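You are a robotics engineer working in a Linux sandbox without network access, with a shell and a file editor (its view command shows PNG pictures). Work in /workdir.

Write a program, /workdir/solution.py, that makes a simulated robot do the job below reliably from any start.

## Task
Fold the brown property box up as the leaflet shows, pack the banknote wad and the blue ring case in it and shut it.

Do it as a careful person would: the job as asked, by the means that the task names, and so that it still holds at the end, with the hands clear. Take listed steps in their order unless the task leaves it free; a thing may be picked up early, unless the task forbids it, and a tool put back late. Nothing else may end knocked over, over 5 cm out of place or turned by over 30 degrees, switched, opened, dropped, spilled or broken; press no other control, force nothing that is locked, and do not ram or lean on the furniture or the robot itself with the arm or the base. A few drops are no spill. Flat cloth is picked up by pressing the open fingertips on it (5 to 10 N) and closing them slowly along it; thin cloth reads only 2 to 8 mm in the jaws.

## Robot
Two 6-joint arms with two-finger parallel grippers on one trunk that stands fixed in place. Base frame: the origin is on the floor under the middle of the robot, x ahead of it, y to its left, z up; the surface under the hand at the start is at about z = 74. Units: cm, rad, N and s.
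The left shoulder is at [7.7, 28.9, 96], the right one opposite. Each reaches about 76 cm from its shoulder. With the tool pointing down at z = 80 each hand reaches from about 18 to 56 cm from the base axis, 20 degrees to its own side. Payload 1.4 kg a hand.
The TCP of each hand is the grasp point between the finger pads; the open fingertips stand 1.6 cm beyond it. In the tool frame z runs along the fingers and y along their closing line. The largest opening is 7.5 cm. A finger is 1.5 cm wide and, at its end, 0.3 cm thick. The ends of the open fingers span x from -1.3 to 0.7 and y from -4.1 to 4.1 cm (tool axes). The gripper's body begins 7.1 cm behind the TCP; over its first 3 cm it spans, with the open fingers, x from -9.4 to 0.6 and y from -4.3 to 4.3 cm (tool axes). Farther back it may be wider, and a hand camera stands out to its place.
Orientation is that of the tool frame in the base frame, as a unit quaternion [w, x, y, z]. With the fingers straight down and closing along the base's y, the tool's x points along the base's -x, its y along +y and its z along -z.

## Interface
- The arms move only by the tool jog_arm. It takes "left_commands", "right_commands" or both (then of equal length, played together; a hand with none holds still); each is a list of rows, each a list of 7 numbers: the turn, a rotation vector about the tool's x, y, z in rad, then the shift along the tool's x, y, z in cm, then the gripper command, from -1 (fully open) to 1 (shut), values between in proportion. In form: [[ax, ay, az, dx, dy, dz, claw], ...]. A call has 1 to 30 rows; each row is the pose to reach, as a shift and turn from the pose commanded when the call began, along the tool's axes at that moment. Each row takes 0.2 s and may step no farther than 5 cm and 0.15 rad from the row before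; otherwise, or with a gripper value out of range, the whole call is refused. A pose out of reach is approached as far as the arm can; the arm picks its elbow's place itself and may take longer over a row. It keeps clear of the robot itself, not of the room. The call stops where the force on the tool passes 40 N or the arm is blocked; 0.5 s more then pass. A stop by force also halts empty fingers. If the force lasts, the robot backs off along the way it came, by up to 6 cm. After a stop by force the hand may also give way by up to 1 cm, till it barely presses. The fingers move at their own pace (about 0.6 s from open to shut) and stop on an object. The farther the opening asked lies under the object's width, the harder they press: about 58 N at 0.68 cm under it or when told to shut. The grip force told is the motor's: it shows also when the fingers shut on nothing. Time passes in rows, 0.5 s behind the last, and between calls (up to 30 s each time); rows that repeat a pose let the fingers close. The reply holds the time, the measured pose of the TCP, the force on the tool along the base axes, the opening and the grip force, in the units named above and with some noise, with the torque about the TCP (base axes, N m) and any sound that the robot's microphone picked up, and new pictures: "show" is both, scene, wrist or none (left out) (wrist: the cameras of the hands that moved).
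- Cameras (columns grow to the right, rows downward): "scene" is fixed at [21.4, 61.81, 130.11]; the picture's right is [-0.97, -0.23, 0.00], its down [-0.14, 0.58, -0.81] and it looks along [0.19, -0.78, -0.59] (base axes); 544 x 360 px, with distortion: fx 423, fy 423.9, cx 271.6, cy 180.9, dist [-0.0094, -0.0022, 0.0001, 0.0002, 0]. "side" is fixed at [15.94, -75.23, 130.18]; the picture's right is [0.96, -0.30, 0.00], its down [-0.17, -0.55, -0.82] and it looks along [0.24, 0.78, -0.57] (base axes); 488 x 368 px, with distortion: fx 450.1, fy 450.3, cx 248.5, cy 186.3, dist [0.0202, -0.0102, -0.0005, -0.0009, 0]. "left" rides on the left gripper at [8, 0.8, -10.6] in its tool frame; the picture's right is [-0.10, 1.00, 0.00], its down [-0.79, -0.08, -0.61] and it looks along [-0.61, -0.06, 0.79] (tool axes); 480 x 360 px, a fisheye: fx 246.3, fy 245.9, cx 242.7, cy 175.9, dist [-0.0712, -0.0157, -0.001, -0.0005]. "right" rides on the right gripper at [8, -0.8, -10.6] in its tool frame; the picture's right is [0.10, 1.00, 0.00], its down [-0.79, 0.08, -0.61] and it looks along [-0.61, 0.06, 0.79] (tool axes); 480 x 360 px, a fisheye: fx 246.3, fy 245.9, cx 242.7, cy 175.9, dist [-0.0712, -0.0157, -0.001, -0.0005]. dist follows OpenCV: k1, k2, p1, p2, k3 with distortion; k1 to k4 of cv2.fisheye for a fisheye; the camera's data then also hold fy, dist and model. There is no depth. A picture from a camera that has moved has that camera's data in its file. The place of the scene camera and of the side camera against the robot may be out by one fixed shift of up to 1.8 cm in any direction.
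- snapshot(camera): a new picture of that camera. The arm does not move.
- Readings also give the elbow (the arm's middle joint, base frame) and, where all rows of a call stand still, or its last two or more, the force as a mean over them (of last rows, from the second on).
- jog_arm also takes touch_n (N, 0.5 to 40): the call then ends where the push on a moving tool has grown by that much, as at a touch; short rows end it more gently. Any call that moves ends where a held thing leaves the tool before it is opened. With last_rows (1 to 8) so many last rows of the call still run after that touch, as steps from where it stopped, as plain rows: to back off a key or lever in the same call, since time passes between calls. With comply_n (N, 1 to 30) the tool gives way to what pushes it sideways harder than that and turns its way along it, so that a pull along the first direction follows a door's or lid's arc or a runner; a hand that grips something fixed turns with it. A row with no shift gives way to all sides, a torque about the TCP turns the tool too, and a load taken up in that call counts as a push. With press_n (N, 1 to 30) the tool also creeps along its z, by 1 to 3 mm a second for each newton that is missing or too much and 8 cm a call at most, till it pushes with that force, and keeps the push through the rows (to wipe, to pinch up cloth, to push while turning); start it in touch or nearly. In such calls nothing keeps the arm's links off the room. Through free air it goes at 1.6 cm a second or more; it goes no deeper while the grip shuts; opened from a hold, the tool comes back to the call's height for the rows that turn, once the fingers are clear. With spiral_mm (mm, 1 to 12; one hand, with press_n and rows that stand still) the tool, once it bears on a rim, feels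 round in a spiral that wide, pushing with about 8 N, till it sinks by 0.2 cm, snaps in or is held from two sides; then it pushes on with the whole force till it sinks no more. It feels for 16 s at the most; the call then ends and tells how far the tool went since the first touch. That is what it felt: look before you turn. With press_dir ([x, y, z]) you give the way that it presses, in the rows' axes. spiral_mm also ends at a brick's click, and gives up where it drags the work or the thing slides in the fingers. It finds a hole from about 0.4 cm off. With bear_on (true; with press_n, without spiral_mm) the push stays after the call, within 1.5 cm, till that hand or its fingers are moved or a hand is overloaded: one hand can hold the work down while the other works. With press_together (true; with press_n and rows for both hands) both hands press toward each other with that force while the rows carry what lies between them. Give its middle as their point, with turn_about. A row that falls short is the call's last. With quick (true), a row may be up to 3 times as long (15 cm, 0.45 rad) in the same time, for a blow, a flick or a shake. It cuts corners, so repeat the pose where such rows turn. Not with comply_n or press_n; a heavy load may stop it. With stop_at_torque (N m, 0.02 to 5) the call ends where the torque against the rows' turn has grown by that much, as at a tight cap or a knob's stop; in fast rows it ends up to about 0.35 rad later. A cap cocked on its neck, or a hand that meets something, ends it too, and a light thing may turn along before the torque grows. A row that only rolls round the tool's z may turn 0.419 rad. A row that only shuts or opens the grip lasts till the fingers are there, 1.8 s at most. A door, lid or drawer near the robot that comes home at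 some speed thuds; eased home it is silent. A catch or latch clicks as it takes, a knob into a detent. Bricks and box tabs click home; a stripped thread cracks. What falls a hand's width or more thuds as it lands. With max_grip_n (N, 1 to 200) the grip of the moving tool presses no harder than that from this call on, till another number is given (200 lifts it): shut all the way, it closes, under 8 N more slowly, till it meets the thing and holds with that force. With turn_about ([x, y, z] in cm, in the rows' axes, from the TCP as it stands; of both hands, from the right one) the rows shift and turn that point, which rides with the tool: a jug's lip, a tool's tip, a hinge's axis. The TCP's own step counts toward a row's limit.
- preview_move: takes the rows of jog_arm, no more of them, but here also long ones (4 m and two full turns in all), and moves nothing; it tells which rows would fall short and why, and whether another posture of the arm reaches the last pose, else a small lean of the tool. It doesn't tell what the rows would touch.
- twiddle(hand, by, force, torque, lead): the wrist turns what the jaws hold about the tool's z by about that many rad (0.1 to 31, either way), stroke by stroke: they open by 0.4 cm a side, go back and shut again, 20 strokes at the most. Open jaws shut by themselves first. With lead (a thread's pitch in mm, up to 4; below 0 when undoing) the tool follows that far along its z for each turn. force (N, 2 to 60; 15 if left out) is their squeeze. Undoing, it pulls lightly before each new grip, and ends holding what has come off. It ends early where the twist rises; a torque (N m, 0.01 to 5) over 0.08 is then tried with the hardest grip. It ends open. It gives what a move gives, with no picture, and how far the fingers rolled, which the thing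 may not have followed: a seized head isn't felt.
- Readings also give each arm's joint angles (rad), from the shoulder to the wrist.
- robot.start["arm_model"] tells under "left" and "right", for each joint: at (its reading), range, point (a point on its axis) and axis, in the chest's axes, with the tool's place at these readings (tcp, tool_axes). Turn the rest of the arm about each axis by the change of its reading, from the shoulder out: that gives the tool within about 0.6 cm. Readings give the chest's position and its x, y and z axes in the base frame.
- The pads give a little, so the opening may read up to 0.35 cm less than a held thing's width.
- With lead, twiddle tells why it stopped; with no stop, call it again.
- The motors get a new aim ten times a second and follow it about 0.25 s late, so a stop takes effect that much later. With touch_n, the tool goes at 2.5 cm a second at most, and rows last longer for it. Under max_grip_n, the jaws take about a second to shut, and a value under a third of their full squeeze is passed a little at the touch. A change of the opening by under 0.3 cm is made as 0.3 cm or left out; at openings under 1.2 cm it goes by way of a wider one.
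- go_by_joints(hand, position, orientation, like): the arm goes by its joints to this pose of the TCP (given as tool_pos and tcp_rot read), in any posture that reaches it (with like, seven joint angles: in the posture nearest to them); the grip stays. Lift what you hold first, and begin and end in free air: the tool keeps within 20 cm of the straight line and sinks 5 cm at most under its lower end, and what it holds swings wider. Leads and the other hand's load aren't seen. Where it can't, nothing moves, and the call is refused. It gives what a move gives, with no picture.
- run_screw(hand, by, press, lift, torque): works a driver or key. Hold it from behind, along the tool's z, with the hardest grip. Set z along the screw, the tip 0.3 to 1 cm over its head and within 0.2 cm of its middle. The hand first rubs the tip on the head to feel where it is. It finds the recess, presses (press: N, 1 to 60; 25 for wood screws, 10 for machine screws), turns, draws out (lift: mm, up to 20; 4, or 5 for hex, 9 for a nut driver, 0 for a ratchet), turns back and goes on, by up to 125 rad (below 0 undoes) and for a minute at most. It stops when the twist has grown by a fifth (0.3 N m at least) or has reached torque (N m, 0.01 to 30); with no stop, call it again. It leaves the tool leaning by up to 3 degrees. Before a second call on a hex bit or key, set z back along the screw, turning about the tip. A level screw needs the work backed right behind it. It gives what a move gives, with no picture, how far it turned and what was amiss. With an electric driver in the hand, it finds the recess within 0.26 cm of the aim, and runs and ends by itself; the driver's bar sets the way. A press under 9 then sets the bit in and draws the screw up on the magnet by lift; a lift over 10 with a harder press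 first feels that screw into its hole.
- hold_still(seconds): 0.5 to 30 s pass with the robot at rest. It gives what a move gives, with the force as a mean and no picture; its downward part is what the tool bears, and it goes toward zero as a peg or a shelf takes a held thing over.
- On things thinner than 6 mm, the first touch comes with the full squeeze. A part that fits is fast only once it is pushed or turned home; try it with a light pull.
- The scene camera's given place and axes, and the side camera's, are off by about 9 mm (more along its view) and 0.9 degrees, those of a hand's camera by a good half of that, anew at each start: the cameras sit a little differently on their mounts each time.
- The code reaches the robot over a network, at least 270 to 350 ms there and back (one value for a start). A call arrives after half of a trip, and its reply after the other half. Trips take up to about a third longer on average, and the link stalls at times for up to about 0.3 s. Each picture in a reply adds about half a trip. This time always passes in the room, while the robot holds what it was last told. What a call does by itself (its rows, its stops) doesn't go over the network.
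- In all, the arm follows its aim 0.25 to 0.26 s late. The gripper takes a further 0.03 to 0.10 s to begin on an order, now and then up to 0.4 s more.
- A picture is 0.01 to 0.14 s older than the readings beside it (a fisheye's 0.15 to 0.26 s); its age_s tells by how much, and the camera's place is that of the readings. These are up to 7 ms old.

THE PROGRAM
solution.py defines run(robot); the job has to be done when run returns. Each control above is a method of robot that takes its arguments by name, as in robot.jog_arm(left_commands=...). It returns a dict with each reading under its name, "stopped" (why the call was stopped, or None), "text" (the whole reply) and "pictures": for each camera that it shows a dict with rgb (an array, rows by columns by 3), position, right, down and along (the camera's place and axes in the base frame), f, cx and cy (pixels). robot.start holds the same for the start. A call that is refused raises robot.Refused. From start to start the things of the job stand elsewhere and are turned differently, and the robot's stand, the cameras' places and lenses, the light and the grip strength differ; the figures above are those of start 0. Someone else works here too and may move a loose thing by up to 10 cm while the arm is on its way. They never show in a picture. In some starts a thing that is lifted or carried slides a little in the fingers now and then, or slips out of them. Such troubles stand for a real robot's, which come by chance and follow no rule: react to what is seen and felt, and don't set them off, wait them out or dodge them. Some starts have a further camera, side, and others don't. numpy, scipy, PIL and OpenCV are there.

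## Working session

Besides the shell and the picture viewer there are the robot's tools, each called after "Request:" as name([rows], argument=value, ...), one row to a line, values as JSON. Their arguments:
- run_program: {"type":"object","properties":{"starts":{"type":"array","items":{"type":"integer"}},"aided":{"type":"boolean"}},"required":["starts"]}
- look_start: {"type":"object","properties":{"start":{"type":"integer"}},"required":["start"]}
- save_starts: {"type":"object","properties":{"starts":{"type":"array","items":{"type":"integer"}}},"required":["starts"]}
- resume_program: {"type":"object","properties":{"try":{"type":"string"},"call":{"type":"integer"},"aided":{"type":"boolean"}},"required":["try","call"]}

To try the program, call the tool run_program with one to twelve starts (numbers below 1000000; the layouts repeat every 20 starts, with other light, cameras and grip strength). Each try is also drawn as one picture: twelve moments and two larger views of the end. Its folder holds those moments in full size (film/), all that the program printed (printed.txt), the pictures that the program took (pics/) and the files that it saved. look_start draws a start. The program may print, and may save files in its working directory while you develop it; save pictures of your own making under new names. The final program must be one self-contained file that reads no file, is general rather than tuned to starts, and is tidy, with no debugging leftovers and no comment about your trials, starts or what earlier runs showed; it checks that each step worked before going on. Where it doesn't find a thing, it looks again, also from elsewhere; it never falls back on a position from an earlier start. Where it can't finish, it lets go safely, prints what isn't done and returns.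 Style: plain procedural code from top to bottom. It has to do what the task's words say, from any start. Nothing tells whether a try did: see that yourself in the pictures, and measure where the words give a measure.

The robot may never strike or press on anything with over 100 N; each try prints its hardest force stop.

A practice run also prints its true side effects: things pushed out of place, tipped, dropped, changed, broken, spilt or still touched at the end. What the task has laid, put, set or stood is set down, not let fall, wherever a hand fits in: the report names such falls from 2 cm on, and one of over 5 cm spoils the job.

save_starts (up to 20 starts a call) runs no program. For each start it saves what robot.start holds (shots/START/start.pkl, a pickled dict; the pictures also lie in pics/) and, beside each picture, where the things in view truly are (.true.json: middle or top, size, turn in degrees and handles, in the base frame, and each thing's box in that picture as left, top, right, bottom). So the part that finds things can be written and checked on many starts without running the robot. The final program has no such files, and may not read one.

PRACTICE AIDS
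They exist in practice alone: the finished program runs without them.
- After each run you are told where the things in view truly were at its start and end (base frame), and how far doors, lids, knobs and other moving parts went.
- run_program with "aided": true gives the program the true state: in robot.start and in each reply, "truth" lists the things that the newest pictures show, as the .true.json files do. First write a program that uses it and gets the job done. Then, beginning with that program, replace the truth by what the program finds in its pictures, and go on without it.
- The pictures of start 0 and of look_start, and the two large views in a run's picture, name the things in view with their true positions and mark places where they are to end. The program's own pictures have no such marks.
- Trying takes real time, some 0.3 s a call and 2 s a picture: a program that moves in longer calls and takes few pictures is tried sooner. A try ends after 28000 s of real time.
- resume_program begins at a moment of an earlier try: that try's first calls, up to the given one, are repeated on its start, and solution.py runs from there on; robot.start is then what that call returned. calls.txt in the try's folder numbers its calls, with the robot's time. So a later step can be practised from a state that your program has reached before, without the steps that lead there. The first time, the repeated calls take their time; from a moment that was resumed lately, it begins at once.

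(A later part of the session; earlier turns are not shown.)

Request:
run_program(starts=[1001,1004,1005,1006,1012,1014,1017,1018,1003,1008,1007,1015])

```text
start 1001: the program ran to its end; ended at 999 s after 468 calls; force stops 0; side effects: none; picture: runs/080_start1001/film.png
truly, at the start (base frame, cm): brown property box middle [38.3, 1.5, 74.1], turned -107.0 degrees; banknote wad middle [44.1, 24.2, 74.9], turned -64.0 degrees; brown property box inside top [38.7, 1.4, 74.2], turned -107.0 degrees; blue ring case middle [49.2, -31.3, 75.2], turned 62.0 degrees; brown property box right inner wall middle [33.4, -14.3, 74.1], turned to -0.0 degrees (shut 90.0, open 0.0); brown property box left inner wall middle [43.3, 17.2, 74.1], turned to -0.0 degrees (shut 90.0, open 0.0); brown property box left front ear middle [34.6, 13.6, 74.1], turned to -0.0 degrees (shut 90.0, open 0.0); brown property box left wall top middle [42.5, 14.7, 74.1], turned to -0.0 degrees (shut 90.0, open 0.0); brown property box right wall top middle [34.2, -11.7, 74.1], turned to -0.0 degrees (shut 90.0, open 0.0)
truly, at the end (base frame, cm): brown property box inside top [41.8, 4.2, 74.2], turned -76.0 degrees; brown property box left wall top middle [39.4, 12.2, 79.1], turned to 92.7 degrees (shut 90.0, open 0.0); brown property box left outer wall middle [39.3, 12.4, 76.6], turned to 89.5 degrees (shut 90.0, open 0.0); brown property box left inner wall middle [39.5, 11.9, 76.6], turned to 86.5 degrees (shut 90.0, open 0.0); brown property box left lid wing middle [39.6, 11.2, 77.1], turned to 103.3 degrees (shut 90.0, open 0.0); brown property box lid middle [41.5, 4.1, 78.9], turned to 91.2 degrees (shut 90.0, open 0.0); brown property box front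 wall middle [36.7, 2.9, 76.6], turned to 89.2 degrees (shut 90.0, open 0.0); brown property box tuck flap middle [36.9, 2.9, 76.5], turned to 88.2 degrees (shut 90.0, open 0.0); brown property box right wall top middle [43.5, -4.0, 79.1], turned to 91.3 degrees (shut 90.0, open 0.0); brown property box back wall middle [46.1, 5.3, 76.6], turned to 91.2 degrees (shut 90.0, open 0.0); brown property box right outer wall middle [43.6, -4.2, 76.6], turned to 89.5 degrees (shut 90.0, open 0.0); brown property box right inner wall middle [43.4, -3.7, 76.7], turned to 87.9 degrees (shut 90.0, open 0.0)
truly, parts that move: brown property box right inner wall turns from 90 (shut) to 0 (open) degrees: -0 at the start, -0 to 108.2 on the way, 87.9 at the end; brown property box left inner wall turns from 90 (shut) to 0 (open) degrees: -0 at the start, -0 to 108.7 on the way, 86.5 at the end; brown property box left front ear turns from 90 (shut) to 0 (open) degrees: -0 at the start, -0 to 171.8 on the way, 89.4 at the end; brown property box left wall top turns from 90 (shut) to 0 (open) degrees: -0 at the start, -0 to 103.3 on the way, 92.7 at the end; brown property box right wall top turns from 90 (shut) to 0 (open) degrees: -0 at the start, -0.3 to 93.4 on the way, 91.3 at the end; brown property box right outer wall turns from 90 (shut) to 0 (open) degrees: -0 at the start, -0.1 to 90.6 on the way, 89.5 at the end; brown property box right front ear turns from 90 (shut) to 0 (open) degrees: -0 at the start, -0 to 172 on the way, 89.4 at the end; brown property box left outer wall turns from 90 (shut) to 0 (open) degrees: -0 at the start, -0 to 90.6 on the way, 89.5 at the end
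The box is folded, packed and shut.

start 1004: the program ran to its end; ended at 1037 s after 488 calls; force stops 0; side effects: none; picture: runs/080_start1004/film.png
truly, at the start (base frame, cm): brown property box middle [36.6, -11.7, 74.1], turned -53.0 degrees; banknote wad middle [47.5, 13.0, 74.9], turned -69.0 degrees; brown property box inside top [36.9, -11.5, 74.2], turned -53.0 degrees; blue ring case middle [45.3, -44.3, 75.2], turned 65.0 degrees; brown property box right front ear middle [37.2, -24.4, 74.1], turned to -0.0 degrees (shut 90.0, open 0.0); brown property box left lid wing middle [42.6, 4.8, 74.1], turned to 0.0 degrees (shut 90.0, open 0.0); brown property box left inner wall middle [26.6, 1.4, 74.1], turned to -0.0 degrees (shut 90.0, open 0.0); brown property box left back ear middle [36.0, 0.9, 74.1], turned to 0.0 degrees (shut 90.0, open 0.0); brown property box front wall middle [30.8, -16.1, 74.1], turned to 0.0 degrees (shut 90.0, open 0.0); brown property box left wall top middle [28.2, -0.7, 74.1], turned to -0.0 degrees (shut 90.0, open 0.0)
truly, at the end (base frame, cm): brown property box left wall top middle [40.0, 13.4, 79.1], turned to 92.6 degrees (shut 90.0, open 0.0); brown property box left outer wall middle [39.9, 13.6, 76.6], turned to 89.5 degrees (shut 90.0, open 0.0); brown property box left inner wall middle [40.0, 13.1, 76.6], turned to 86.6 degrees (shut 90.0, open 0.0); brown property box left lid wing middle [40.1, 12.3, 77.1], turned to 103.3 degrees (shut 90.0, open 0.0); brown property box lid middle [41.3, 5.1, 78.9], turned to 91.1 degrees (shut 90.0, open 0.0); brown property box front wall middle [36.5, 4.3, 76.6], turned to 89.1 degrees (shut 90.0, open 0.0); brown property box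 tuck flap middle [36.7, 4.3, 76.5], turned to 88.4 degrees (shut 90.0, open 0.0); brown property box right wall top middle [42.7, -3.2, 79.1], turned to 87.7 degrees (shut 90.0, open 0.0); brown property box right outer wall middle [42.7, -3.4, 76.6], turned to 89.5 degrees (shut 90.0, open 0.0); brown property box right inner wall middle [42.7, -2.9, 76.7], turned to 91.5 degrees (shut 90.0, open 0.0)
truly, parts that move: brown property box right front ear turns from 90 (shut) to 0 (open) degrees: -0 at the start, -0 to 171.7 on the way, 89.4 at the end; brown property box left lid wing turns from 90 (shut) to 0 (open) degrees: 0 at the start, -26.4 to 172 on the way, 103.3 at the end; brown property box left inner wall turns from 90 (shut) to 0 (open) degrees: -0 at the start, -0 to 104.2 on the way, 86.6 at the end; brown property box left back ear turns from 90 (shut) to 0 (open) degrees: 0 at the start, -22.4 to 172 on the way, 89.9 at the end; brown property box front wall turns from 90 (shut) to 0 (open) degrees: 0 at the start, 0 to 89.5 on the way, 89.1 at the end; brown property box left wall top turns from 90 (shut) to 0 (open) degrees: -0 at the start, -0 to 103.3 on the way, 92.6 at the end; brown property box left front ear turns from 90 (shut) to 0 (open) degrees: -0 at the start, -0 to 171.9 on the way, 89.4 at the end; brown property box right outer wall turns from 90 (shut) to 0 (open) degrees: -0 at the start, -0.1 to 90.6 on the way, 89.5 at the end
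The box is folded, packed and shut.

start 1005: the program ran to its end; ended at 1069 s after 493 calls; force stops 0; side effects: none; picture: runs/080_start1005/film.png
truly, at the start (base frame, cm): brown property box middle [26.4, 2.1, 74.1], turned -51.0 degrees; banknote wad middle [33.9, 26.9, 74.9], turned 117.0 degrees; brown property box inside top [26.7, 2.3, 74.2], turned -51.0 degrees; blue ring case middle [41.0, -33.2, 75.2], turned 86.0 degrees; brown property box left lid wing middle [31.8, 18.8, 74.1], turned to 0.0 degrees (shut 90.0, open 0.0); brown property box lid middle [37.8, 11.3, 74.1], turned to -0.0 degrees (shut 90.0, open 0.0); brown property box tuck flap middle [43.1, 15.6, 74.1], turned to -0.0 degrees (shut 90.0, open 0.0); brown property box left back ear middle [25.4, 14.7, 74.1], turned to 0.0 degrees (shut 90.0, open 0.0); brown property box back wall middle [32.1, 6.7, 74.1], turned to -0.0 degrees (shut 90.0, open 0.0); brown property box right front ear middle [27.4, -10.5, 74.1], turned to -0.0 degrees (shut 90.0, open 0.0); brown property box right wall top middle [35.2, -8.6, 74.1], turned to -0.0 degrees (shut 90.0, open 0.0); brown property box right outer wall middle [33.4, -6.5, 74.1], turned to -0.0 degrees (shut 90.0, open 0.0); brown property box right inner wall middle [36.8, -10.7, 74.1], turned to -0.0 degrees (shut 90.0, open 0.0); brown property box left outer wall middle [19.4, 10.7, 74.1], turned to -0.0 degrees (shut 90.0, open 0.0); brown property box right lid wing middle [43.9, 3.9, 74.1], turned to 0.0 degrees (shut 90.0, open 0.0); brown property box left wall top middle [17.7, 12.8, 74.1], turned to -0.0 degrees (shut 90.0, open 0.0)
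truly, at the end (base frame, cm): brown property box left wall top middle [39.1, 12.1, 79.1], turned to 91.6 degrees (shut 90.0, open 0.0); brown property box left outer wall middle [39.0, 12.4, 76.6], turned to 89.5 degrees (shut 90.0, open 0.0); brown property box left inner wall middle [39.2, 11.9, 76.7], turned to 87.5 degrees (shut 90.0, open 0.0); brown property box left lid wing middle [39.3, 11.1, 77.1], turned to 103.3 degrees (shut 90.0, open 0.0); brown property box lid middle [41.3, 4.1, 78.9], turned to 91.1 degrees (shut 90.0, open 0.0); brown property box front wall middle [36.6, 2.8, 76.6], turned to 89.1 degrees (shut 90.0, open 0.0); brown property box tuck flap middle [36.8, 2.8, 76.5], turned to 88.4 degrees (shut 90.0, open 0.0); brown property box right wall top middle [43.5, -4.0, 79.1], turned to 92.7 degrees (shut 90.0, open 0.0); brown property box right outer wall middle [43.6, -4.2, 76.6], turned to 89.5 degrees (shut 90.0, open 0.0); brown property box back wall middle [45.9, 5.3, 76.6], turned to 91.4 degrees (shut 90.0, open 0.0); brown property box right inner wall middle [43.5, -3.7, 76.6], turned to 86.5 degrees (shut 90.0, open 0.0); brown property box right lid wing middle [43.2, -3.0, 77.1], turned to 103.3 degrees (shut 90.0, open 0.0); property box leaflet middle [64.9, -5.0, 87.3], turned -103.0 degrees
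truly, parts that move: brown property box left lid wing turns from 90 (shut) to 0 (open) degrees: 0 at the start, -26.2 to 172 on the way, 103.3 at the end; brown property box lid turns from 90 (shut) to 0 (open) degrees: -0 at the start, -1.4 to 91.1 on the way, 91.1 at the end; brown property box tuck flap turns from 90 (shut) to 0 (open) degrees: -0 at the start, -0 to 114.9 on the way, 88.4 at the end; brown property box left back ear turns from 90 (shut) to 0 (open) degrees: 0 at the start, -23.7 to 171.5 on the way, 89.5 at the end; brown property box back wall turns from 90 (shut) to 0 (open) degrees: -0 at the start, -0 to 149.1 on the way, 91.4 at the end; brown property box right front ear turns from 90 (shut) to 0 (open) degrees: -0 at the start, -0 to 171.9 on the way, 89.4 at the end; brown property box right wall top turns from 90 (shut) to 0 (open) degrees: -0 at the start, -0.3 to 94.5 on the way, 92.7 at the end; brown property box right outer wall turns from 90 (shut) to 0 (open) degrees: -0 at the start, -0.1 to 90.7 on the way, 89.5 at the end
The box is folded, packed and shut.

start 1006: the program ran to its end; ended at 1029 s after 477 calls; force stops 1, the hardest at 40 N; side effects: none; picture: runs/080_start1006/film.png
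truly, at the start (base frame, cm): brown property box middle [31.5, -1.3, 74.1], turned -116.0 degrees; banknote wad middle [45.6, 31.2, 74.9], turned -92.0 degrees; brown property box inside top [31.8, -1.5, 74.2], turned -116.0 degrees; blue ring case middle [44.6, -25.9, 75.2], turned 112.0 degrees; brown property box right outer wall middle [26.6, -11.3, 74.1], turned to -0.0 degrees (shut 90.0, open 0.0); brown property box right front ear middle [20.4, -7.5, 74.1], turned to -0.0 degrees (shut 90.0, open 0.0); brown property box right wall top middle [25.4, -13.7, 74.1], turned to -0.0 degrees (shut 90.0, open 0.0); brown property box right inner wall middle [24.2, -16.1, 74.1], turned to -0.0 degrees (shut 90.0, open 0.0); brown property box right back ear middle [33.3, -13.8, 74.1], turned to 0.0 degrees (shut 90.0, open 0.0); brown property box front wall middle [24.9, 1.9, 74.1], turned to 0.0 degrees (shut 90.0, open 0.0); brown property box back wall middle [38.1, -4.6, 74.1], turned to -0.0 degrees (shut 90.0, open 0.0); brown property box right lid wing middle [40.5, -16.4, 74.1], turned to 0.0 degrees (shut 90.0, open 0.0); brown property box lid middle [44.6, -7.7, 74.1], turned to -0.0 degrees (shut 90.0, open 0.0); brown property box left outer wall middle [36.4, 8.6, 74.1], turned to -0.0 degrees (shut 90.0, open 0.0); brown property box left front ear middle [29.6, 11.2, 74.1], turned to -0.0 degrees (shut 90.0, open 0.0); brown property box left back ear middle [42.5, 4.9, 74.1], turned to 0.0 degrees (shut 90.0, open 0.0)
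truly, at the end (base frame, cm): brown property box left wall top middle [39.4, 12.6, 79.1], turned to 91.9 degrees (shut 90.0, open 0.0); brown property box left outer wall middle [39.4, 12.8, 76.6], turned to 89.5 degrees (shut 90.0, open 0.0); brown property box left inner wall middle [39.5, 12.3, 76.7], turned to 87.3 degrees (shut 90.0, open 0.0); brown property box left lid wing middle [39.6, 11.6, 77.1], turned to 103.3 degrees (shut 90.0, open 0.0); brown property box lid middle [41.4, 4.4, 78.9], turned to 91.5 degrees (shut 90.0, open 0.0); brown property box front wall middle [36.6, 3.3, 76.6], turned to 89.3 degrees (shut 90.0, open 0.0); brown property box right wall top middle [43.4, -3.7, 79.1], turned to 90.7 degrees (shut 90.0, open 0.0); brown property box right outer wall middle [43.4, -3.9, 76.6], turned to 89.5 degrees (shut 90.0, open 0.0); brown property box right inner wall middle [43.3, -3.4, 76.7], turned to 88.5 degrees (shut 90.0, open 0.0); brown property box back wall middle [46.1, 5.6, 76.6], turned to 91.0 degrees (shut 90.0, open 0.0); brown property box right lid wing middle [43.1, -2.7, 77.1], turned to 103.3 degrees (shut 90.0, open 0.0)
truly, parts that move: brown property box right outer wall turns from 90 (shut) to 0 (open) degrees: -0 at the start, -0.1 to 90.6 on the way, 89.5 at the end; brown property box right front ear turns from 90 (shut) to 0 (open) degrees: -0 at the start, -0 to 167.4 on the way, 89.4 at the end; brown property box right wall top turns from 90 (shut) to 0 (open) degrees: -0 at the start, -0.3 to 92.5 on the way, 90.7 at the end; brown property box right inner wall turns from 90 (shut) to 0 (open) degrees: -0 at the start, -0 to 114.3 on the way, 88.5 at the end; brown property box right back ear turns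 from 90 (shut) to 0 (open) degrees: 0 at the start, -22.7 to 169.2 on the way, 89.4 at the end; brown property box front wall turns from 90 (shut) to 0 (open) degrees: 0 at the start, 0 to 89.5 on the way, 89.3 at the end; brown property box back wall turns from 90 (shut) to 0 (open) degrees: -0 at the start, -0 to 151.5 on the way, 91 at the end; brown property box right lid wing turns from 90 (shut) to 0 (open) degrees: 0 at the start, -0.1 to 172 on the way, 103.3 at the end
The box is folded, packed and shut.

start 1012: the program ran to its end; ended at 1104 s after 517 calls; force stops 0; side effects: none; picture: runs/080_start1012/film.png
truly, at the start (base frame, cm): brown property box middle [27.4, 13.1, 74.1], turned -84.0 degrees; banknote wad middle [36.2, 35.5, 74.9], turned 19.0 degrees; brown property box inside top [27.8, 13.2, 74.2], turned -84.0 degrees; blue ring case middle [40.3, -24.3, 75.2], turned 68.0 degrees; brown property box right inner wall middle [29.2, -3.3, 74.1], turned to -0.0 degrees (shut 90.0, open 0.0); brown property box right wall top middle [28.9, -0.6, 74.1], turned to -0.0 degrees (shut 90.0, open 0.0); brown property box right outer wall middle [28.6, 2.1, 74.1], turned to -0.0 degrees (shut 90.0, open 0.0); brown property box right front ear middle [21.4, 2.0, 74.1], turned to -0.0 degrees (shut 90.0, open 0.0); brown property box right back ear middle [35.7, 3.5, 74.1], turned to 0.0 degrees (shut 90.0, open 0.0); brown property box left wall top middle [25.9, 26.9, 74.1], turned to -0.0 degrees (shut 90.0, open 0.0); brown property box left inner wall middle [25.7, 29.5, 74.1], turned to -0.0 degrees (shut 90.0, open 0.0); brown property box left outer wall middle [26.2, 24.1, 74.1], turned to -0.0 degrees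 (shut 90.0, open 0.0); brown property box left back ear middle [33.5, 24.2, 74.1], turned to 0.0 degrees (shut 90.0, open 0.0); brown property box front wall middle [20.2, 12.3, 74.1], turned to 0.0 degrees (shut 90.0, open 0.0); brown property box left front ear middle [19.2, 22.7, 74.1], turned to -0.0 degrees (shut 90.0, open 0.0); brown property box right lid wing middle [43.1, 5.2, 74.1], turned to 0.0 degrees (shut 90.0, open 0.0)
truly, at the end (base frame, cm): brown property box left wall top middle [39.1, 12.7, 79.1], turned to 91.6 degrees (shut 90.0, open 0.0); brown property box left outer wall middle [39.1, 12.9, 76.6], turned to 89.5 degrees (shut 90.0, open 0.0); brown property box left inner wall middle [39.2, 12.4, 76.7], turned to 87.6 degrees (shut 90.0, open 0.0); brown property box left lid wing middle [39.2, 11.7, 77.1], turned to 103.3 degrees (shut 90.0, open 0.0); brown property box lid middle [40.6, 4.5, 78.9], turned to 91.2 degrees (shut 90.0, open 0.0); brown property box front wall middle [35.8, 3.6, 76.6], turned to 89.2 degrees (shut 90.0, open 0.0); brown property box tuck flap middle [36.0, 3.6, 76.5], turned to 88.3 degrees (shut 90.0, open 0.0); brown property box right wall top middle [42.2, -3.8, 79.1], turned to 91.0 degrees (shut 90.0, open 0.0); brown property box right outer wall middle [42.2, -4.0, 76.6], turned to 89.5 degrees (shut 90.0, open 0.0); brown property box right inner wall middle [42.1, -3.5, 76.7], turned to 88.2 degrees (shut 90.0, open 0.0); brown property box back wall middle [45.4, 5.3, 76.6], turned to 91.3 degrees (shut 90.0, open 0.0)
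truly, parts that move: brown property box right inner wall turns from 90 (shut) to 0 (open) degrees: -0 at the start, -0 to 108.2 on the way, 88.2 at the end; brown property box right wall top turns from 90 (shut) to 0 (open) degrees: -0 at the start, -0.3 to 92.8 on the way, 91 at the end; brown property box right outer wall turns from 90 (shut) to 0 (open) degrees: -0 at the start, -0.1 to 90.6 on the way, 89.5 at the end; brown property box right front ear turns from 90 (shut) to 0 (open) degrees: -0 at the start, -0 to 171.7 on the way, 89.4 at the end; brown property box right back ear turns from 90 (shut) to 0 (open) degrees: 0 at the start, -23.5 to 169.5 on the way, 89.4 at the end; brown property box left wall top turns from 90 (shut) to 0 (open) degrees: -0 at the start, -0 to 103.5 on the way, 91.6 at the end; brown property box left inner wall turns from 90 (shut) to 0 (open) degrees: -0 at the start, -0 to 108.5 on the way, 87.6 at the end; brown property box left outer wall turns from 90 (shut) to 0 (open) degrees: -0 at the start, -0 to 90.5 on the way, 89.5 at the end
Trying to pack the banknote wad: it slipped from the fingers.
The box is folded, packed and shut.

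start 1014: the program ran to its end; ended at 1047 s after 486 calls; force stops 0; side effects: none; picture: runs/080_start1014/film.png
truly, at the start (base frame, cm): brown property box middle [35.3, -15.0, 74.1], turned -109.0 degrees; banknote wad middle [47.6, 11.7, 74.9], turned -168.0 degrees; brown property box inside top [35.6, -15.1, 74.2], turned -109.0 degrees; blue ring case middle [43.6, -44.7, 75.2], turned 83.0 degrees; brown property box right inner wall middle [29.9, -30.6, 74.1], turned to -0.0 degrees (shut 90.0, open 0.0); brown property box right wall top middle [30.8, -28.0, 74.1], turned to -0.0 degrees (shut 90.0, open 0.0); brown property box right back ear middle [38.7, -27.1, 74.1], turned to 0.0 degrees (shut 90.0, open 0.0); brown property box right outer wall middle [31.7, -25.4, 74.1], turned to -0.0 degrees (shut 90.0, open 0.0); brown property box right lid wing middle [46.1, -28.8, 74.1], turned to 0.0 degrees (shut 90.0, open 0.0); brown property box right front ear middle [25.1, -22.5, 74.1], turned to -0.0 degrees (shut 90.0, open 0.0); brown property box back wall middle [42.2, -17.4, 74.1], turned to -0.0 degrees (shut 90.0, open 0.0); brown property box lid middle [49.1, -19.7, 74.1], turned to -0.0 degrees (shut 90.0, open 0.0); brown property box front wall middle [28.3, -12.6, 74.1], turned to 0.0 degrees (shut 90.0, open 0.0); brown property box tuck flap middle [55.6, -22.0, 74.1], turned to -0.0 degrees (shut 90.0, open 0.0); brown property box left back ear middle [45.4, -7.4, 74.1], turned to 0.0 degrees (shut 90.0, open 0.0); brown property box left lid wing middle [52.3, -10.7, 74.1], turned to 0.0 degrees (shut 90.0, open 0.0)
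truly, at the end (base frame, cm): brown property box left wall top middle [39.8, 11.9, 79.1], turned to 93.6 degrees (shut 90.0, open 0.0); brown property box left outer wall middle [39.7, 12.1, 76.6], turned to 89.5 degrees (shut 90.0, open 0.0); brown property box left lid wing middle [40.0, 10.9, 77.1], turned to 103.3 degrees (shut 90.0, open 0.0); brown property box lid middle [41.8, 3.8, 78.9], turned to 91.3 degrees (shut 90.0, open 0.0); brown property box front wall middle [37.0, 2.6, 76.6], turned to 89.3 degrees (shut 90.0, open 0.0); brown property box tuck flap middle [37.2, 2.6, 76.5], turned to 88.2 degrees (shut 90.0, open 0.0); brown property box right wall top middle [43.8, -4.4, 79.1], turned to 95.0 degrees (shut 90.0, open 0.0); brown property box right outer wall middle [43.8, -4.6, 76.6], turned to 89.5 degrees (shut 90.0, open 0.0); brown property box right inner wall middle [43.7, -4.1, 76.6], turned to 84.2 degrees (shut 90.0, open 0.0); property box leaflet middle [70.6, -16.0, 87.3], turned -78.0 degrees
truly, parts that move: brown property box right inner wall turns from 90 (shut) to 0 (open) degrees: -0 at the start, -0 to 107.7 on the way, 84.2 at the end; brown property box right wall top turns from 90 (shut) to 0 (open) degrees: -0 at the start, -0.2 to 96.6 on the way, 95 at the end; brown property box right back ear turns from 90 (shut) to 0 (open) degrees: 0 at the start, -23.3 to 167 on the way, 89.4 at the end; brown property box right outer wall turns from 90 (shut) to 0 (open) degrees: -0 at the start, -0.1 to 90.6 on the way, 89.5 at the end; brown property box right lid wing turns from 90 (shut) to 0 (open) degrees: 0 at the start, -0.4 to 172 on the way, 103.3 at the end; brown property box right front ear turns from 90 (shut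) to 0 (open) degrees: -0 at the start, -0 to 169.4 on the way, 89.4 at the end; brown property box back wall turns from 90 (shut) to 0 (open) degrees: -0 at the start, -0 to 151.5 on the way, 91.2 at the end; brown property box lid turns from 90 (shut) to 0 (open) degrees: -0 at the start, -4.6 to 91.3 on the way, 91.3 at the end
The box is folded, packed and shut.

start 1017: the program ran to its end; ended at 972 s after 454 calls; force stops 0; side effects: none; picture: runs/080_start1017/film.png
truly, at the start (base frame, cm): brown property box middle [41.9, -18.0, 74.1], turned -112.0 degrees; banknote wad middle [52.8, 17.3, 74.9], turned -48.0 degrees; brown property box inside top [42.3, -18.2, 74.2], turned -112.0 degrees; blue ring case middle [55.4, -43.8, 75.2], turned 79.0 degrees; brown property box right inner wall middle [35.7, -33.3, 74.1], turned to -0.0 degrees (shut 90.0, open 0.0); brown property box right wall top middle [36.7, -30.8, 74.1], turned to -0.0 degrees (shut 90.0, open 0.0); brown property box right front ear middle [31.3, -24.9, 74.1], turned to -0.0 degrees (shut 90.0, open 0.0); brown property box right outer wall middle [37.7, -28.3, 74.1], turned to -0.0 degrees (shut 90.0, open 0.0); brown property box right back ear middle [44.6, -30.4, 74.1], turned to 0.0 degrees (shut 90.0, open 0.0); brown property box right lid wing middle [51.9, -32.5, 74.1], turned to 0.0 degrees (shut 90.0, open 0.0)
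truly, at the end (base frame, cm): brown property box left wall top middle [38.6, 12.5, 79.1], turned to 92.4 degrees (shut 90.0, open 0.0); brown property box left outer wall middle [38.6, 12.7, 76.6], turned to 89.5 degrees (shut 90.0, open 0.0); brown property box left inner wall middle [38.7, 12.2, 76.7], turned to 86.8 degrees (shut 90.0, open 0.0); brown property box left lid wing middle [38.8, 11.5, 77.1], turned to 103.3 degrees (shut 90.0, open 0.0); brown property box lid middle [40.5, 4.4, 78.9], turned to 91.3 degrees (shut 90.0, open 0.0); brown property box front wall middle [35.8, 3.3, 76.6], turned to 89.3 degrees (shut 90.0, open 0.0); brown property box tuck flap middle [36.0, 3.3, 76.5], turned to 88.2 degrees (shut 90.0, open 0.0); brown property box right wall top middle [42.4, -3.8, 79.1], turned to 86.6 degrees (shut 90.0, open 0.0); brown property box right outer wall middle [42.5, -4.0, 76.6], turned to 89.5 degrees (shut 90.0, open 0.0); brown property box right inner wall middle [42.4, -3.5, 76.7], turned to 92.5 degrees (shut 90.0, open 0.0)
truly, parts that move: brown property box right inner wall turns from 90 (shut) to 0 (open) degrees: -0 at the start, -0 to 105.2 on the way, 92.5 at the end; brown property box right wall top turns from 90 (shut) to 0 (open) degrees: -0 at the start, -0.3 to 91.6 on the way, 86.6 at the end; brown property box right front ear turns from 90 (shut) to 0 (open) degrees: -0 at the start, -0 to 170.7 on the way, 89.4 at the end; brown property box right outer wall turns from 90 (shut) to 0 (open) degrees: -0 at the start, -0 to 90.6 on the way, 89.5 at the end; brown property box right back ear turns from 90 (shut) to 0 (open) degrees: 0 at the start, -22 to 172 on the way, 89.4 at the end; brown property box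 right lid wing turns from 90 (shut) to 0 (open) degrees: 0 at the start, -0.6 to 172 on the way, 103.3 at the end; brown property box front wall turns from 90 (shut) to 0 (open) degrees: 0 at the start, 0 to 89.9 on the way, 89.3 at the end; brown property box left front ear turns from 90 (shut) to 0 (open) degrees: -0 at the start, -0 to 169 on the way, 89.4 at the end
The box is folded, packed and shut.

start 1018: the program ran to its end; ended at 997 s after 470 calls; force stops 0; side effects: none; picture: runs/080_start1018/film.png
truly, at the start (base frame, cm): brown property box middle [33.1, -3.2, 74.1], turned -58.0 degrees; banknote wad middle [46.9, 32.8, 74.9], turned -123.0 degrees; brown property box inside top [33.5, -3.0, 74.2], turned -58.0 degrees; blue ring case middle [42.0, -26.6, 75.2], turned 114.0 degrees; brown property box left back ear middle [33.7, 9.4, 74.1], turned to 0.0 degrees (shut 90.0, open 0.0); brown property box left wall top middle [25.8, 8.5, 74.1], turned to -0.0 degrees (shut 90.0, open 0.0); brown property box left outer wall middle [27.2, 6.2, 74.1], turned to -0.0 degrees (shut 90.0, open 0.0); brown property box left inner wall middle [24.4, 10.8, 74.1], turned to -0.0 degrees (shut 90.0, open 0.0); brown property box left lid wing middle [40.5, 12.7, 74.1], turned to 0.0 degrees (shut 90.0, open 0.0); brown property box back wall middle [39.4, 0.7, 74.1], turned to -0.0 degrees (shut 90.0, open 0.0); brown property box left front ear middle [21.5, 1.8, 74.1], turned to -0.0 degrees (shut 90.0, open 0.0); brown property box lid middle [45.5, 4.5, 74.1], turned to -0.0 degrees (shut 90.0, open 0.0); brown property box front wall middle [26.9, -7.1, 74.1], turned to 0.0 degrees (shut 90.0, open 0.0); brown property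 box tuck flap middle [51.4, 8.2, 74.1], turned to -0.0 degrees (shut 90.0, open 0.0); brown property box right back ear middle [44.7, -8.2, 74.1], turned to 0.0 degrees (shut 90.0, open 0.0); brown property box right lid wing middle [50.7, -3.5, 74.1], turned to 0.0 degrees (shut 90.0, open 0.0)
truly, at the end (base frame, cm): brown property box left wall top middle [39.6, 12.4, 79.1], turned to 91.5 degrees (shut 90.0, open 0.0); brown property box left outer wall middle [39.5, 12.6, 76.6], turned to 89.5 degrees (shut 90.0, open 0.0); brown property box left inner wall middle [39.6, 12.1, 76.7], turned to 87.6 degrees (shut 90.0, open 0.0); brown property box left lid wing middle [39.7, 11.3, 77.1], turned to 103.3 degrees (shut 90.0, open 0.0); brown property box lid middle [41.1, 4.1, 78.9], turned to 91.3 degrees (shut 90.0, open 0.0); brown property box front wall middle [36.3, 3.2, 76.6], turned to 89.3 degrees (shut 90.0, open 0.0); brown property box tuck flap middle [36.5, 3.3, 76.5], turned to 88.1 degrees (shut 90.0, open 0.0); brown property box right wall top middle [42.6, -4.1, 79.1], turned to 94.8 degrees (shut 90.0, open 0.0); brown property box right outer wall middle [42.6, -4.3, 76.6], turned to 89.5 degrees (shut 90.0, open 0.0); brown property box right inner wall middle [42.5, -3.8, 76.6], turned to 84.4 degrees (shut 90.0, open 0.0); brown property box back wall middle [45.8, 5.0, 76.6], turned to 91.2 degrees (shut 90.0, open 0.0)
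truly, parts that move: brown property box left back ear turns from 90 (shut) to 0 (open) degrees: 0 at the start, -24 to 166.8 on the way, 89.4 at the end; brown property box left wall top turns from 90 (shut) to 0 (open) degrees: -0 at the start, -0 to 103.4 on the way, 91.5 at the end; brown property box left outer wall turns from 90 (shut) to 0 (open) degrees: -0 at the start, -0 to 90.5 on the way, 89.5 at the end; brown property box left inner wall turns from 90 (shut) to 0 (open) degrees: -0 at the start, -0 to 109.5 on the way, 87.6 at the end; brown property box left lid wing turns from 90 (shut) to 0 (open) degrees: 0 at the start, -26.2 to 172 on the way, 103.3 at the end; brown property box back wall turns from 90 (shut) to 0 (open) degrees: -0 at the start, -0 to 151.3 on the way, 91.2 at the end; brown property box left front ear turns from 90 (shut) to 0 (open) degrees: -0 at the start, -0 to 171.9 on the way, 89.4 at the end; brown property box lid turns from 90 (shut) to 0 (open) degrees: -0 at the start, -2.4 to 91.3 on the way, 91.3 at the end
The box is folded, packed and shut.

start 1003: the program ran to its end; ended at 1068 s after 489 calls; force stops 0; side effects: none; picture: runs/080_start1003/film.png
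truly, at the start (base frame, cm): brown property box middle [27.3, -19.1, 74.1], turned -101.0 degrees; banknote wad middle [36.7, 18.1, 74.9], turned 76.0 degrees; brown property box inside top [27.7, -19.1, 74.2], turned -101.0 degrees; blue ring case middle [39.7, -41.8, 75.2], turned 79.0 degrees; brown property box left inner wall middle [30.6, -2.9, 74.1], turned to -0.0 degrees (shut 90.0, open 0.0); brown property box left wall top middle [30.1, -5.5, 74.1], turned to -0.0 degrees (shut 90.0, open 0.0); brown property box left outer wall middle [29.5, -8.2, 74.1], turned to -0.0 degrees (shut 90.0, open 0.0); brown property box left front ear middle [22.3, -7.4, 74.1], turned to -0.0 degrees (shut 90.0, open 0.0); brown property box left back ear middle [36.4, -10.3, 74.1], turned to 0.0 degrees (shut 90.0, open 0.0); brown property box right inner wall middle [24.1, -35.2, 74.1], turned to -0.0 degrees (shut 90.0, open 0.0); brown property box front wall middle [20.2, -17.6, 74.1], turned to 0.0 degrees (shut 90.0, open 0.0); brown property box right wall top middle [24.6, -32.6, 74.1], turned to -0.0 degrees (shut 90.0, open 0.0); brown property box right back ear middle [32.3, -30.7, 74.1], turned to 0.0 degrees (shut 90.0, open 0.0); brown property box right outer wall middle [25.2, -29.9, 74.1], turned to -0.0 degrees (shut 90.0, open 0.0); brown property box left lid wing middle [43.7, -12.6, 74.1], turned to 0.0 degrees (shut 90.0, open 0.0); brown property box back wall middle [34.6, -20.5, 74.1], turned to -0.0 degrees (shut 90.0, open 0.0)
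truly, at the end (base frame, cm): brown property box left wall top middle [39.3, 12.9, 79.1], turned to 92.3 degrees (shut 90.0, open 0.0); brown property box left outer wall middle [39.2, 13.2, 76.6], turned to 89.5 degrees (shut 90.0, open 0.0); brown property box left inner wall middle [39.3, 12.7, 76.7], turned to 86.8 degrees (shut 90.0, open 0.0); brown property box left lid wing middle [39.4, 11.9, 77.1], turned to 103.3 degrees (shut 90.0, open 0.0); brown property box lid middle [41.1, 4.8, 78.9], turned to 91.2 degrees (shut 90.0, open 0.0); brown property box front wall middle [36.4, 3.7, 76.6], turned to 89.2 degrees (shut 90.0, open 0.0); brown property box tuck flap middle [36.6, 3.7, 76.5], turned to 88.3 degrees (shut 90.0, open 0.0); brown property box right wall top middle [43.0, -3.4, 79.1], turned to 87.2 degrees (shut 90.0, open 0.0); brown property box back wall middle [45.8, 5.9, 76.6], turned to 91.3 degrees (shut 90.0, open 0.0); brown property box right outer wall middle [43.1, -3.6, 76.6], turned to 89.5 degrees (shut 90.0, open 0.0); brown property box right inner wall middle [42.9, -3.1, 76.7], turned to 91.9 degrees (shut 90.0, open 0.0); brown property box right lid wing middle [42.7, -2.4, 77.1], turned to 103.3 degrees (shut 90.0, open 0.0); property box leaflet middle [65.5, -8.5, 87.3], turned -98.0 degrees
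truly, parts that move: brown property box left inner wall turns from 90 (shut) to 0 (open) degrees: -0 at the start, -0 to 108.1 on the way, 86.8 at the end; brown property box left wall top turns from 90 (shut) to 0 (open) degrees: -0 at the start, -0 to 103.1 on the way, 92.3 at the end; brown property box left outer wall turns from 90 (shut) to 0 (open) degrees: -0 at the start, -0 to 90.6 on the way, 89.5 at the end; brown property box left front ear turns from 90 (shut) to 0 (open) degrees: -0 at the start, -0 to 171.9 on the way, 89.4 at the end; brown property box left back ear turns from 90 (shut) to 0 (open) degrees: 0 at the start, -23.9 to 171.7 on the way, 89.5 at the end; brown property box right inner wall turns from 90 (shut) to 0 (open) degrees: -0 at the start, -0 to 108 on the way, 91.9 at the end; brown property box front wall turns from 90 (shut) to 0 (open) degrees: 0 at the start, 0 to 89.5 on the way, 89.2 at the end; brown property box right wall top turns from 90 (shut) to 0 (open) degrees: -0 at the start, -0.3 to 94.6 on the way, 87.2 at the end
The box is folded, packed and shut.

start 1008: the program ran to its end; ended at 1064 s after 477 calls; force stops 0; side effects: none; picture: runs/080_start1008/film.png
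truly, at the start (base frame, cm): brown property box middle [48.0, -9.7, 74.1], turned -95.0 degrees; banknote wad middle [48.6, 21.7, 74.9], turned -58.0 degrees; brown property box inside top [48.4, -9.7, 74.2], turned -95.0 degrees; blue ring case middle [55.2, -30.7, 75.2], turned 66.0 degrees; brown property box right inner wall middle [46.5, -26.1, 74.1], turned to -0.0 degrees (shut 90.0, open 0.0); brown property box right front ear middle [39.9, -19.4, 74.1], turned to -0.0 degrees (shut 90.0, open 0.0); brown property box right wall top middle [46.7, -23.4, 74.1], turned to -0.0 degrees (shut 90.0, open 0.0); brown property box right outer wall middle [47.0, -20.7, 74.1], turned to -0.0 degrees (shut 90.0, open 0.0)
truly, at the end (base frame, cm): brown property box left wall top middle [40.4, 11.9, 79.1], turned to 90.4 degrees (shut 90.0, open 0.0); brown property box left outer wall middle [40.3, 12.1, 76.6], turned to 89.5 degrees (shut 90.0, open 0.0); brown property box left inner wall middle [40.4, 11.6, 76.7], turned to 88.8 degrees (shut 90.0, open 0.0); brown property box left lid wing middle [40.5, 10.9, 77.1], turned to 103.3 degrees (shut 90.0, open 0.0); brown property box lid middle [42.2, 3.7, 78.9], turned to 91.1 degrees (shut 90.0, open 0.0); brown property box front wall middle [37.4, 2.7, 76.6], turned to 89.1 degrees (shut 90.0, open 0.0); brown property box tuck flap middle [37.6, 2.7, 76.5], turned to 88.3 degrees (shut 90.0, open 0.0); brown property box right wall top middle [44.0, -4.5, 79.1], turned to 88.8 degrees (shut 90.0, open 0.0); brown property box right outer wall middle [44.0, -4.7, 76.6], turned to 89.5 degrees (shut 90.0, open 0.0); brown property box right inner wall middle [43.9, -4.2, 76.7], turned to 90.3 degrees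 (shut 90.0, open 0.0)
truly, parts that move: brown property box right inner wall turns from 90 (shut) to 0 (open) degrees: -0 at the start, -0 to 108.1 on the way, 90.3 at the end; brown property box right front ear turns from 90 (shut) to 0 (open) degrees: -0 at the start, -0 to 171 on the way, 89.4 at the end; brown property box right wall top turns from 90 (shut) to 0 (open) degrees: -0 at the start, -0.3 to 93.6 on the way, 88.8 at the end; brown property box right outer wall turns from 90 (shut) to 0 (open) degrees: -0 at the start, -0.1 to 90.6 on the way, 89.5 at the end; brown property box front wall turns from 90 (shut) to 0 (open) degrees: 0 at the start, 0 to 89.5 on the way, 89.1 at the end; brown property box left front ear turns from 90 (shut) to 0 (open) degrees: -0 at the start, -0 to 171.9 on the way, 89.4 at the end; brown property box left inner wall turns from 90 (shut) to 0 (open) degrees: -0 at the start, -0 to 103.6 on the way, 88.8 at the end; brown property box right back ear turns from 90 (shut) to 0 (open) degrees: 0 at the start, -20.6 to 166.7 on the way, 89.4 at the end
The box is folded, packed and shut.

start 1007: the program ran to its end; ended at 1027 s after 483 calls; force stops 0; side effects: none; picture: runs/080_start1007/film.png
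truly, at the start (base frame, cm): brown property box middle [49.2, 9.6, 74.1], turned -112.0 degrees; banknote wad middle [53.9, 34.7, 74.9], turned 147.0 degrees; brown property box inside top [49.6, 9.5, 74.2], turned -112.0 degrees; blue ring case middle [56.7, -23.6, 75.2], turned 117.0 degrees; brown property box right inner wall middle [43.0, -5.6, 74.1], turned to -0.0 degrees (shut 90.0, open 0.0); brown property box right front ear middle [38.6, 2.7, 74.1], turned to -0.0 degrees (shut 90.0, open 0.0); brown property box right wall top middle [44.0, -3.2, 74.1], turned to -0.0 degrees (shut 90.0, open 0.0); brown property box right outer wall middle [45.0, -0.7, 74.1], turned to -0.0 degrees (shut 90.0, open 0.0); brown property box right back ear middle [51.9, -2.8, 74.1], turned to 0.0 degrees (shut 90.0, open 0.0); brown property box front wall middle [42.5, 12.4, 74.1], turned to 0.0 degrees (shut 90.0, open 0.0); brown property box right lid wing middle [59.2, -4.8, 74.1], turned to 0.0 degrees (shut 90.0, open 0.0); brown property box back wall middle [56.0, 6.8, 74.1], turned to -0.0 degrees (shut 90.0, open 0.0); brown property box lid middle [62.7, 4.1, 74.1], turned to -0.0 degrees (shut 90.0, open 0.0); brown property box left front ear middle [46.6, 22.0, 74.1], turned to -0.0 degrees (shut 90.0, open 0.0); brown property box left outer wall middle [53.5, 19.9, 74.1], turned to -0.0 degrees (shut 90.0, open 0.0); brown property box left back ear middle [59.8, 16.5, 74.1], turned to 0.0 degrees (shut 90.0, open 0.0)
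truly, at the end (base frame, cm): brown property box left wall top middle [39.5, 12.2, 79.1], turned to 95.1 degrees (shut 90.0, open 0.0); brown property box left outer wall middle [39.5, 12.4, 76.6], turned to 89.5 degrees (shut 90.0, open 0.0); brown property box left inner wall middle [39.6, 11.9, 76.6], turned to 84.0 degrees (shut 90.0, open 0.0); brown property box left lid wing middle [39.7, 11.1, 77.1], turned to 103.3 degrees (shut 90.0, open 0.0); brown property box lid middle [41.4, 4.0, 78.9], turned to 91.1 degrees (shut 90.0, open 0.0); brown property box front wall middle [36.7, 2.9, 76.6], turned to 89.1 degrees (shut 90.0, open 0.0); brown property box tuck flap middle [36.9, 2.9, 76.5], turned to 88.4 degrees (shut 90.0, open 0.0); brown property box right wall top middle [43.3, -4.2, 79.1], turned to 90.6 degrees (shut 90.0, open 0.0); brown property box right outer wall middle [43.4, -4.4, 76.6], turned to 89.5 degrees (shut 90.0, open 0.0); brown property box back wall middle [46.1, 5.1, 76.6], turned to 91.4 degrees (shut 90.0, open 0.0); brown property box right inner wall middle [43.3, -3.9, 76.7], turned to 88.6 degrees (shut 90.0, open 0.0); brown property box right lid wing middle [43.0, -3.2, 77.1], turned to 103.3 degrees (shut 90.0, open 0.0)
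truly, parts that move: brown property box right inner wall turns from 90 (shut) to 0 (open) degrees: -0 at the start, -0 to 109.2 on the way, 88.6 at the end; brown property box right front ear turns from 90 (shut) to 0 (open) degrees: -0 at the start, -0 to 168.3 on the way, 89.4 at the end; brown property box right wall top turns from 90 (shut) to 0 (open) degrees: -0 at the start, -0.3 to 92.7 on the way, 90.6 at the end; brown property box right outer wall turns from 90 (shut) to 0 (open) degrees: -0 at the start, -0.1 to 90.7 on the way, 89.5 at the end; brown property box right back ear turns from 90 (shut) to 0 (open) degrees: 0 at the start, -18 to 172 on the way, 89.4 at the end; brown property box front wall turns from 90 (shut) to 0 (open) degrees: 0 at the start, -0.2 to 89.5 on the way, 89.1 at the end; brown property box right lid wing turns from 90 (shut) to 0 (open) degrees: 0 at the start, -0.5 to 172 on the way, 103.3 at the end; brown property box back wall turns from 90 (shut) to 0 (open) degrees: -0 at the start, -0 to 149.3 on the way, 91.4 at the end
The box is folded, packed and shut.

start 1015: the program ran to its end; ended at 1068 s after 490 calls; force stops 0; side effects: pb ring is still touched; picture: runs/080_start1015/film.png
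truly, at the start (base frame, cm): brown property box middle [31.6, -12.9, 74.1], turned -61.0 degrees; banknote wad middle [37.9, 12.3, 74.9], turned 8.0 degrees; brown property box inside top [31.9, -12.7, 74.2], turned -61.0 degrees; blue ring case middle [36.9, -39.9, 75.2], turned 98.0 degrees; brown property box left wall top middle [25.0, -0.8, 74.1], turned to -0.0 degrees (shut 90.0, open 0.0); brown property box left outer wall middle [26.3, -3.2, 74.1], turned to -0.0 degrees (shut 90.0, open 0.0); brown property box left inner wall middle [23.7, 1.6, 74.1], turned to -0.0 degrees (shut 90.0, open 0.0); brown property box left back ear middle [32.9, -0.3, 74.1], turned to 0.0 degrees (shut 90.0, open 0.0); brown property box left front ear middle [20.3, -7.2, 74.1], turned to -0.0 degrees (shut 90.0, open 0.0); brown property box left lid wing middle [39.9, 2.5, 74.1], turned to 0.0 degrees (shut 90.0, open 0.0); brown property box back wall middle [38.1, -9.4, 74.1], turned to -0.0 degrees (shut 90.0, open 0.0); brown property box right front ear middle [30.3, -25.5, 74.1], turned to -0.0 degrees (shut 90.0, open 0.0); brown property box right inner wall middle [39.5, -27.4, 74.1], turned to -0.0 degrees (shut 90.0, open 0.0); brown property box front wall middle [25.2, -16.4, 74.1], turned to 0.0 degrees (shut 90.0, open 0.0); brown property box right wall top middle [38.2, -25.1, 74.1], turned to -0.0 degrees (shut 90.0, open 0.0); brown property box lid middle [44.4, -5.9, 74.1], turned to -0.0 degrees (shut 90.0, open 0.0)
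truly, at the end (base frame, cm): brown property box middle [39.1, -0.4, 74.1], turned -89.0 degrees; banknote wad middle [38.9, 2.5, 75.1], turned 92.0 degrees; brown property box inside top [39.5, -0.4, 74.2], turned -89.0 degrees; blue ring case middle [47.0, -40.3, 75.2], turned 91.0 degrees; brown property box left lid wing middle [43.5, 9.3, 84.0], turned to -5.0 degrees (shut 90.0, open 0.0); brown property box left wall top middle [39.0, 8.0, 79.1], turned to 95.5 degrees (shut 90.0, open 0.0); brown property box left outer wall middle [39.0, 8.2, 76.6], turned to 89.5 degrees (shut 90.0, open 0.0); brown property box left inner wall middle [39.0, 7.7, 76.6], turned to 83.7 degrees (shut 90.0, open 0.0); brown property box right lid wing middle [43.7, -9.9, 84.0], turned to 0.3 degrees (shut 90.0, open 0.0); property box leaflet middle [66.3, -16.0, 87.3], turned -81.0 degrees; brown property box right outer wall middle [39.3, -9.0, 76.6], turned to 89.4 degrees (shut 90.0, open 0.0); brown property box right wall top middle [39.3, -8.8, 79.1], turned to 85.8 degrees (shut 90.0, open 0.0); brown property box right inner wall middle [39.3, -8.5, 76.7], turned to 93.4 degrees (shut 90.0, open 0.0); brown property box tuck flap middle [42.8, -0.4, 90.7], turned to -1.1 degrees (shut 90.0, open 0.0); brown property box front wall middle [34.3, -0.5, 76.6], turned to 89.3 degrees (shut 90.0, open 0.0); brown property box lid middle [43.5, -0.3, 83.8], turned to 6.8 degrees (shut 90.0, open 0.0)
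truly, parts that move: brown property box left wall top turns from 90 (shut) to 0 (open) degrees: -0 at the start, -0 to 103.7 on the way, 95.5 at the end; brown property box left outer wall turns from 90 (shut) to 0 (open) degrees: -0 at the start, -0 to 90.5 on the way, 89.5 at the end; brown property box left inner wall turns from 90 (shut) to 0 (open) degrees: -0 at the start, -0 to 108.7 on the way, 83.7 at the end; brown property box left back ear turns from 90 (shut) to 0 (open) degrees: 0 at the start, -4.3 to 166.7 on the way, 89.5 at the end; brown property box left front ear turns from 90 (shut) to 0 (open) degrees: -0 at the start, -0 to 167 on the way, 89.4 at the end; brown property box left lid wing turns from 90 (shut) to 0 (open) degrees: 0 at the start, -27 to 28.3 on the way, -5 at the end; brown property box back wall turns from 90 (shut) to 0 (open) degrees: -0 at the start, -0 to 141.5 on the way, 89.3 at the end; brown property box right front ear turns from 90 (shut) to 0 (open) degrees: -0 at the start, -0 to 171.9 on the way, 89.4 at the end
Trying to fold the back wall up: a move was cut short.
Trying to roll the right wall in: the right wall did not click home.
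Trying to pack the ring case: it came down on something.
Trying to find the ring case: it came down on something.
Trying to find the ring case: it came down on something.
Trying to find the ring case: it came down on something.
Trying to find the ring case: it came down on something.
Trying to find the ring case: it came down on something.
Not done: find the ring case, pack the ring case, shut the lid.
Trying to clear the hands: it came down on something.
Trying to clear the hands: it came down on something.
Trying to clear the hands: it came down on something.
```

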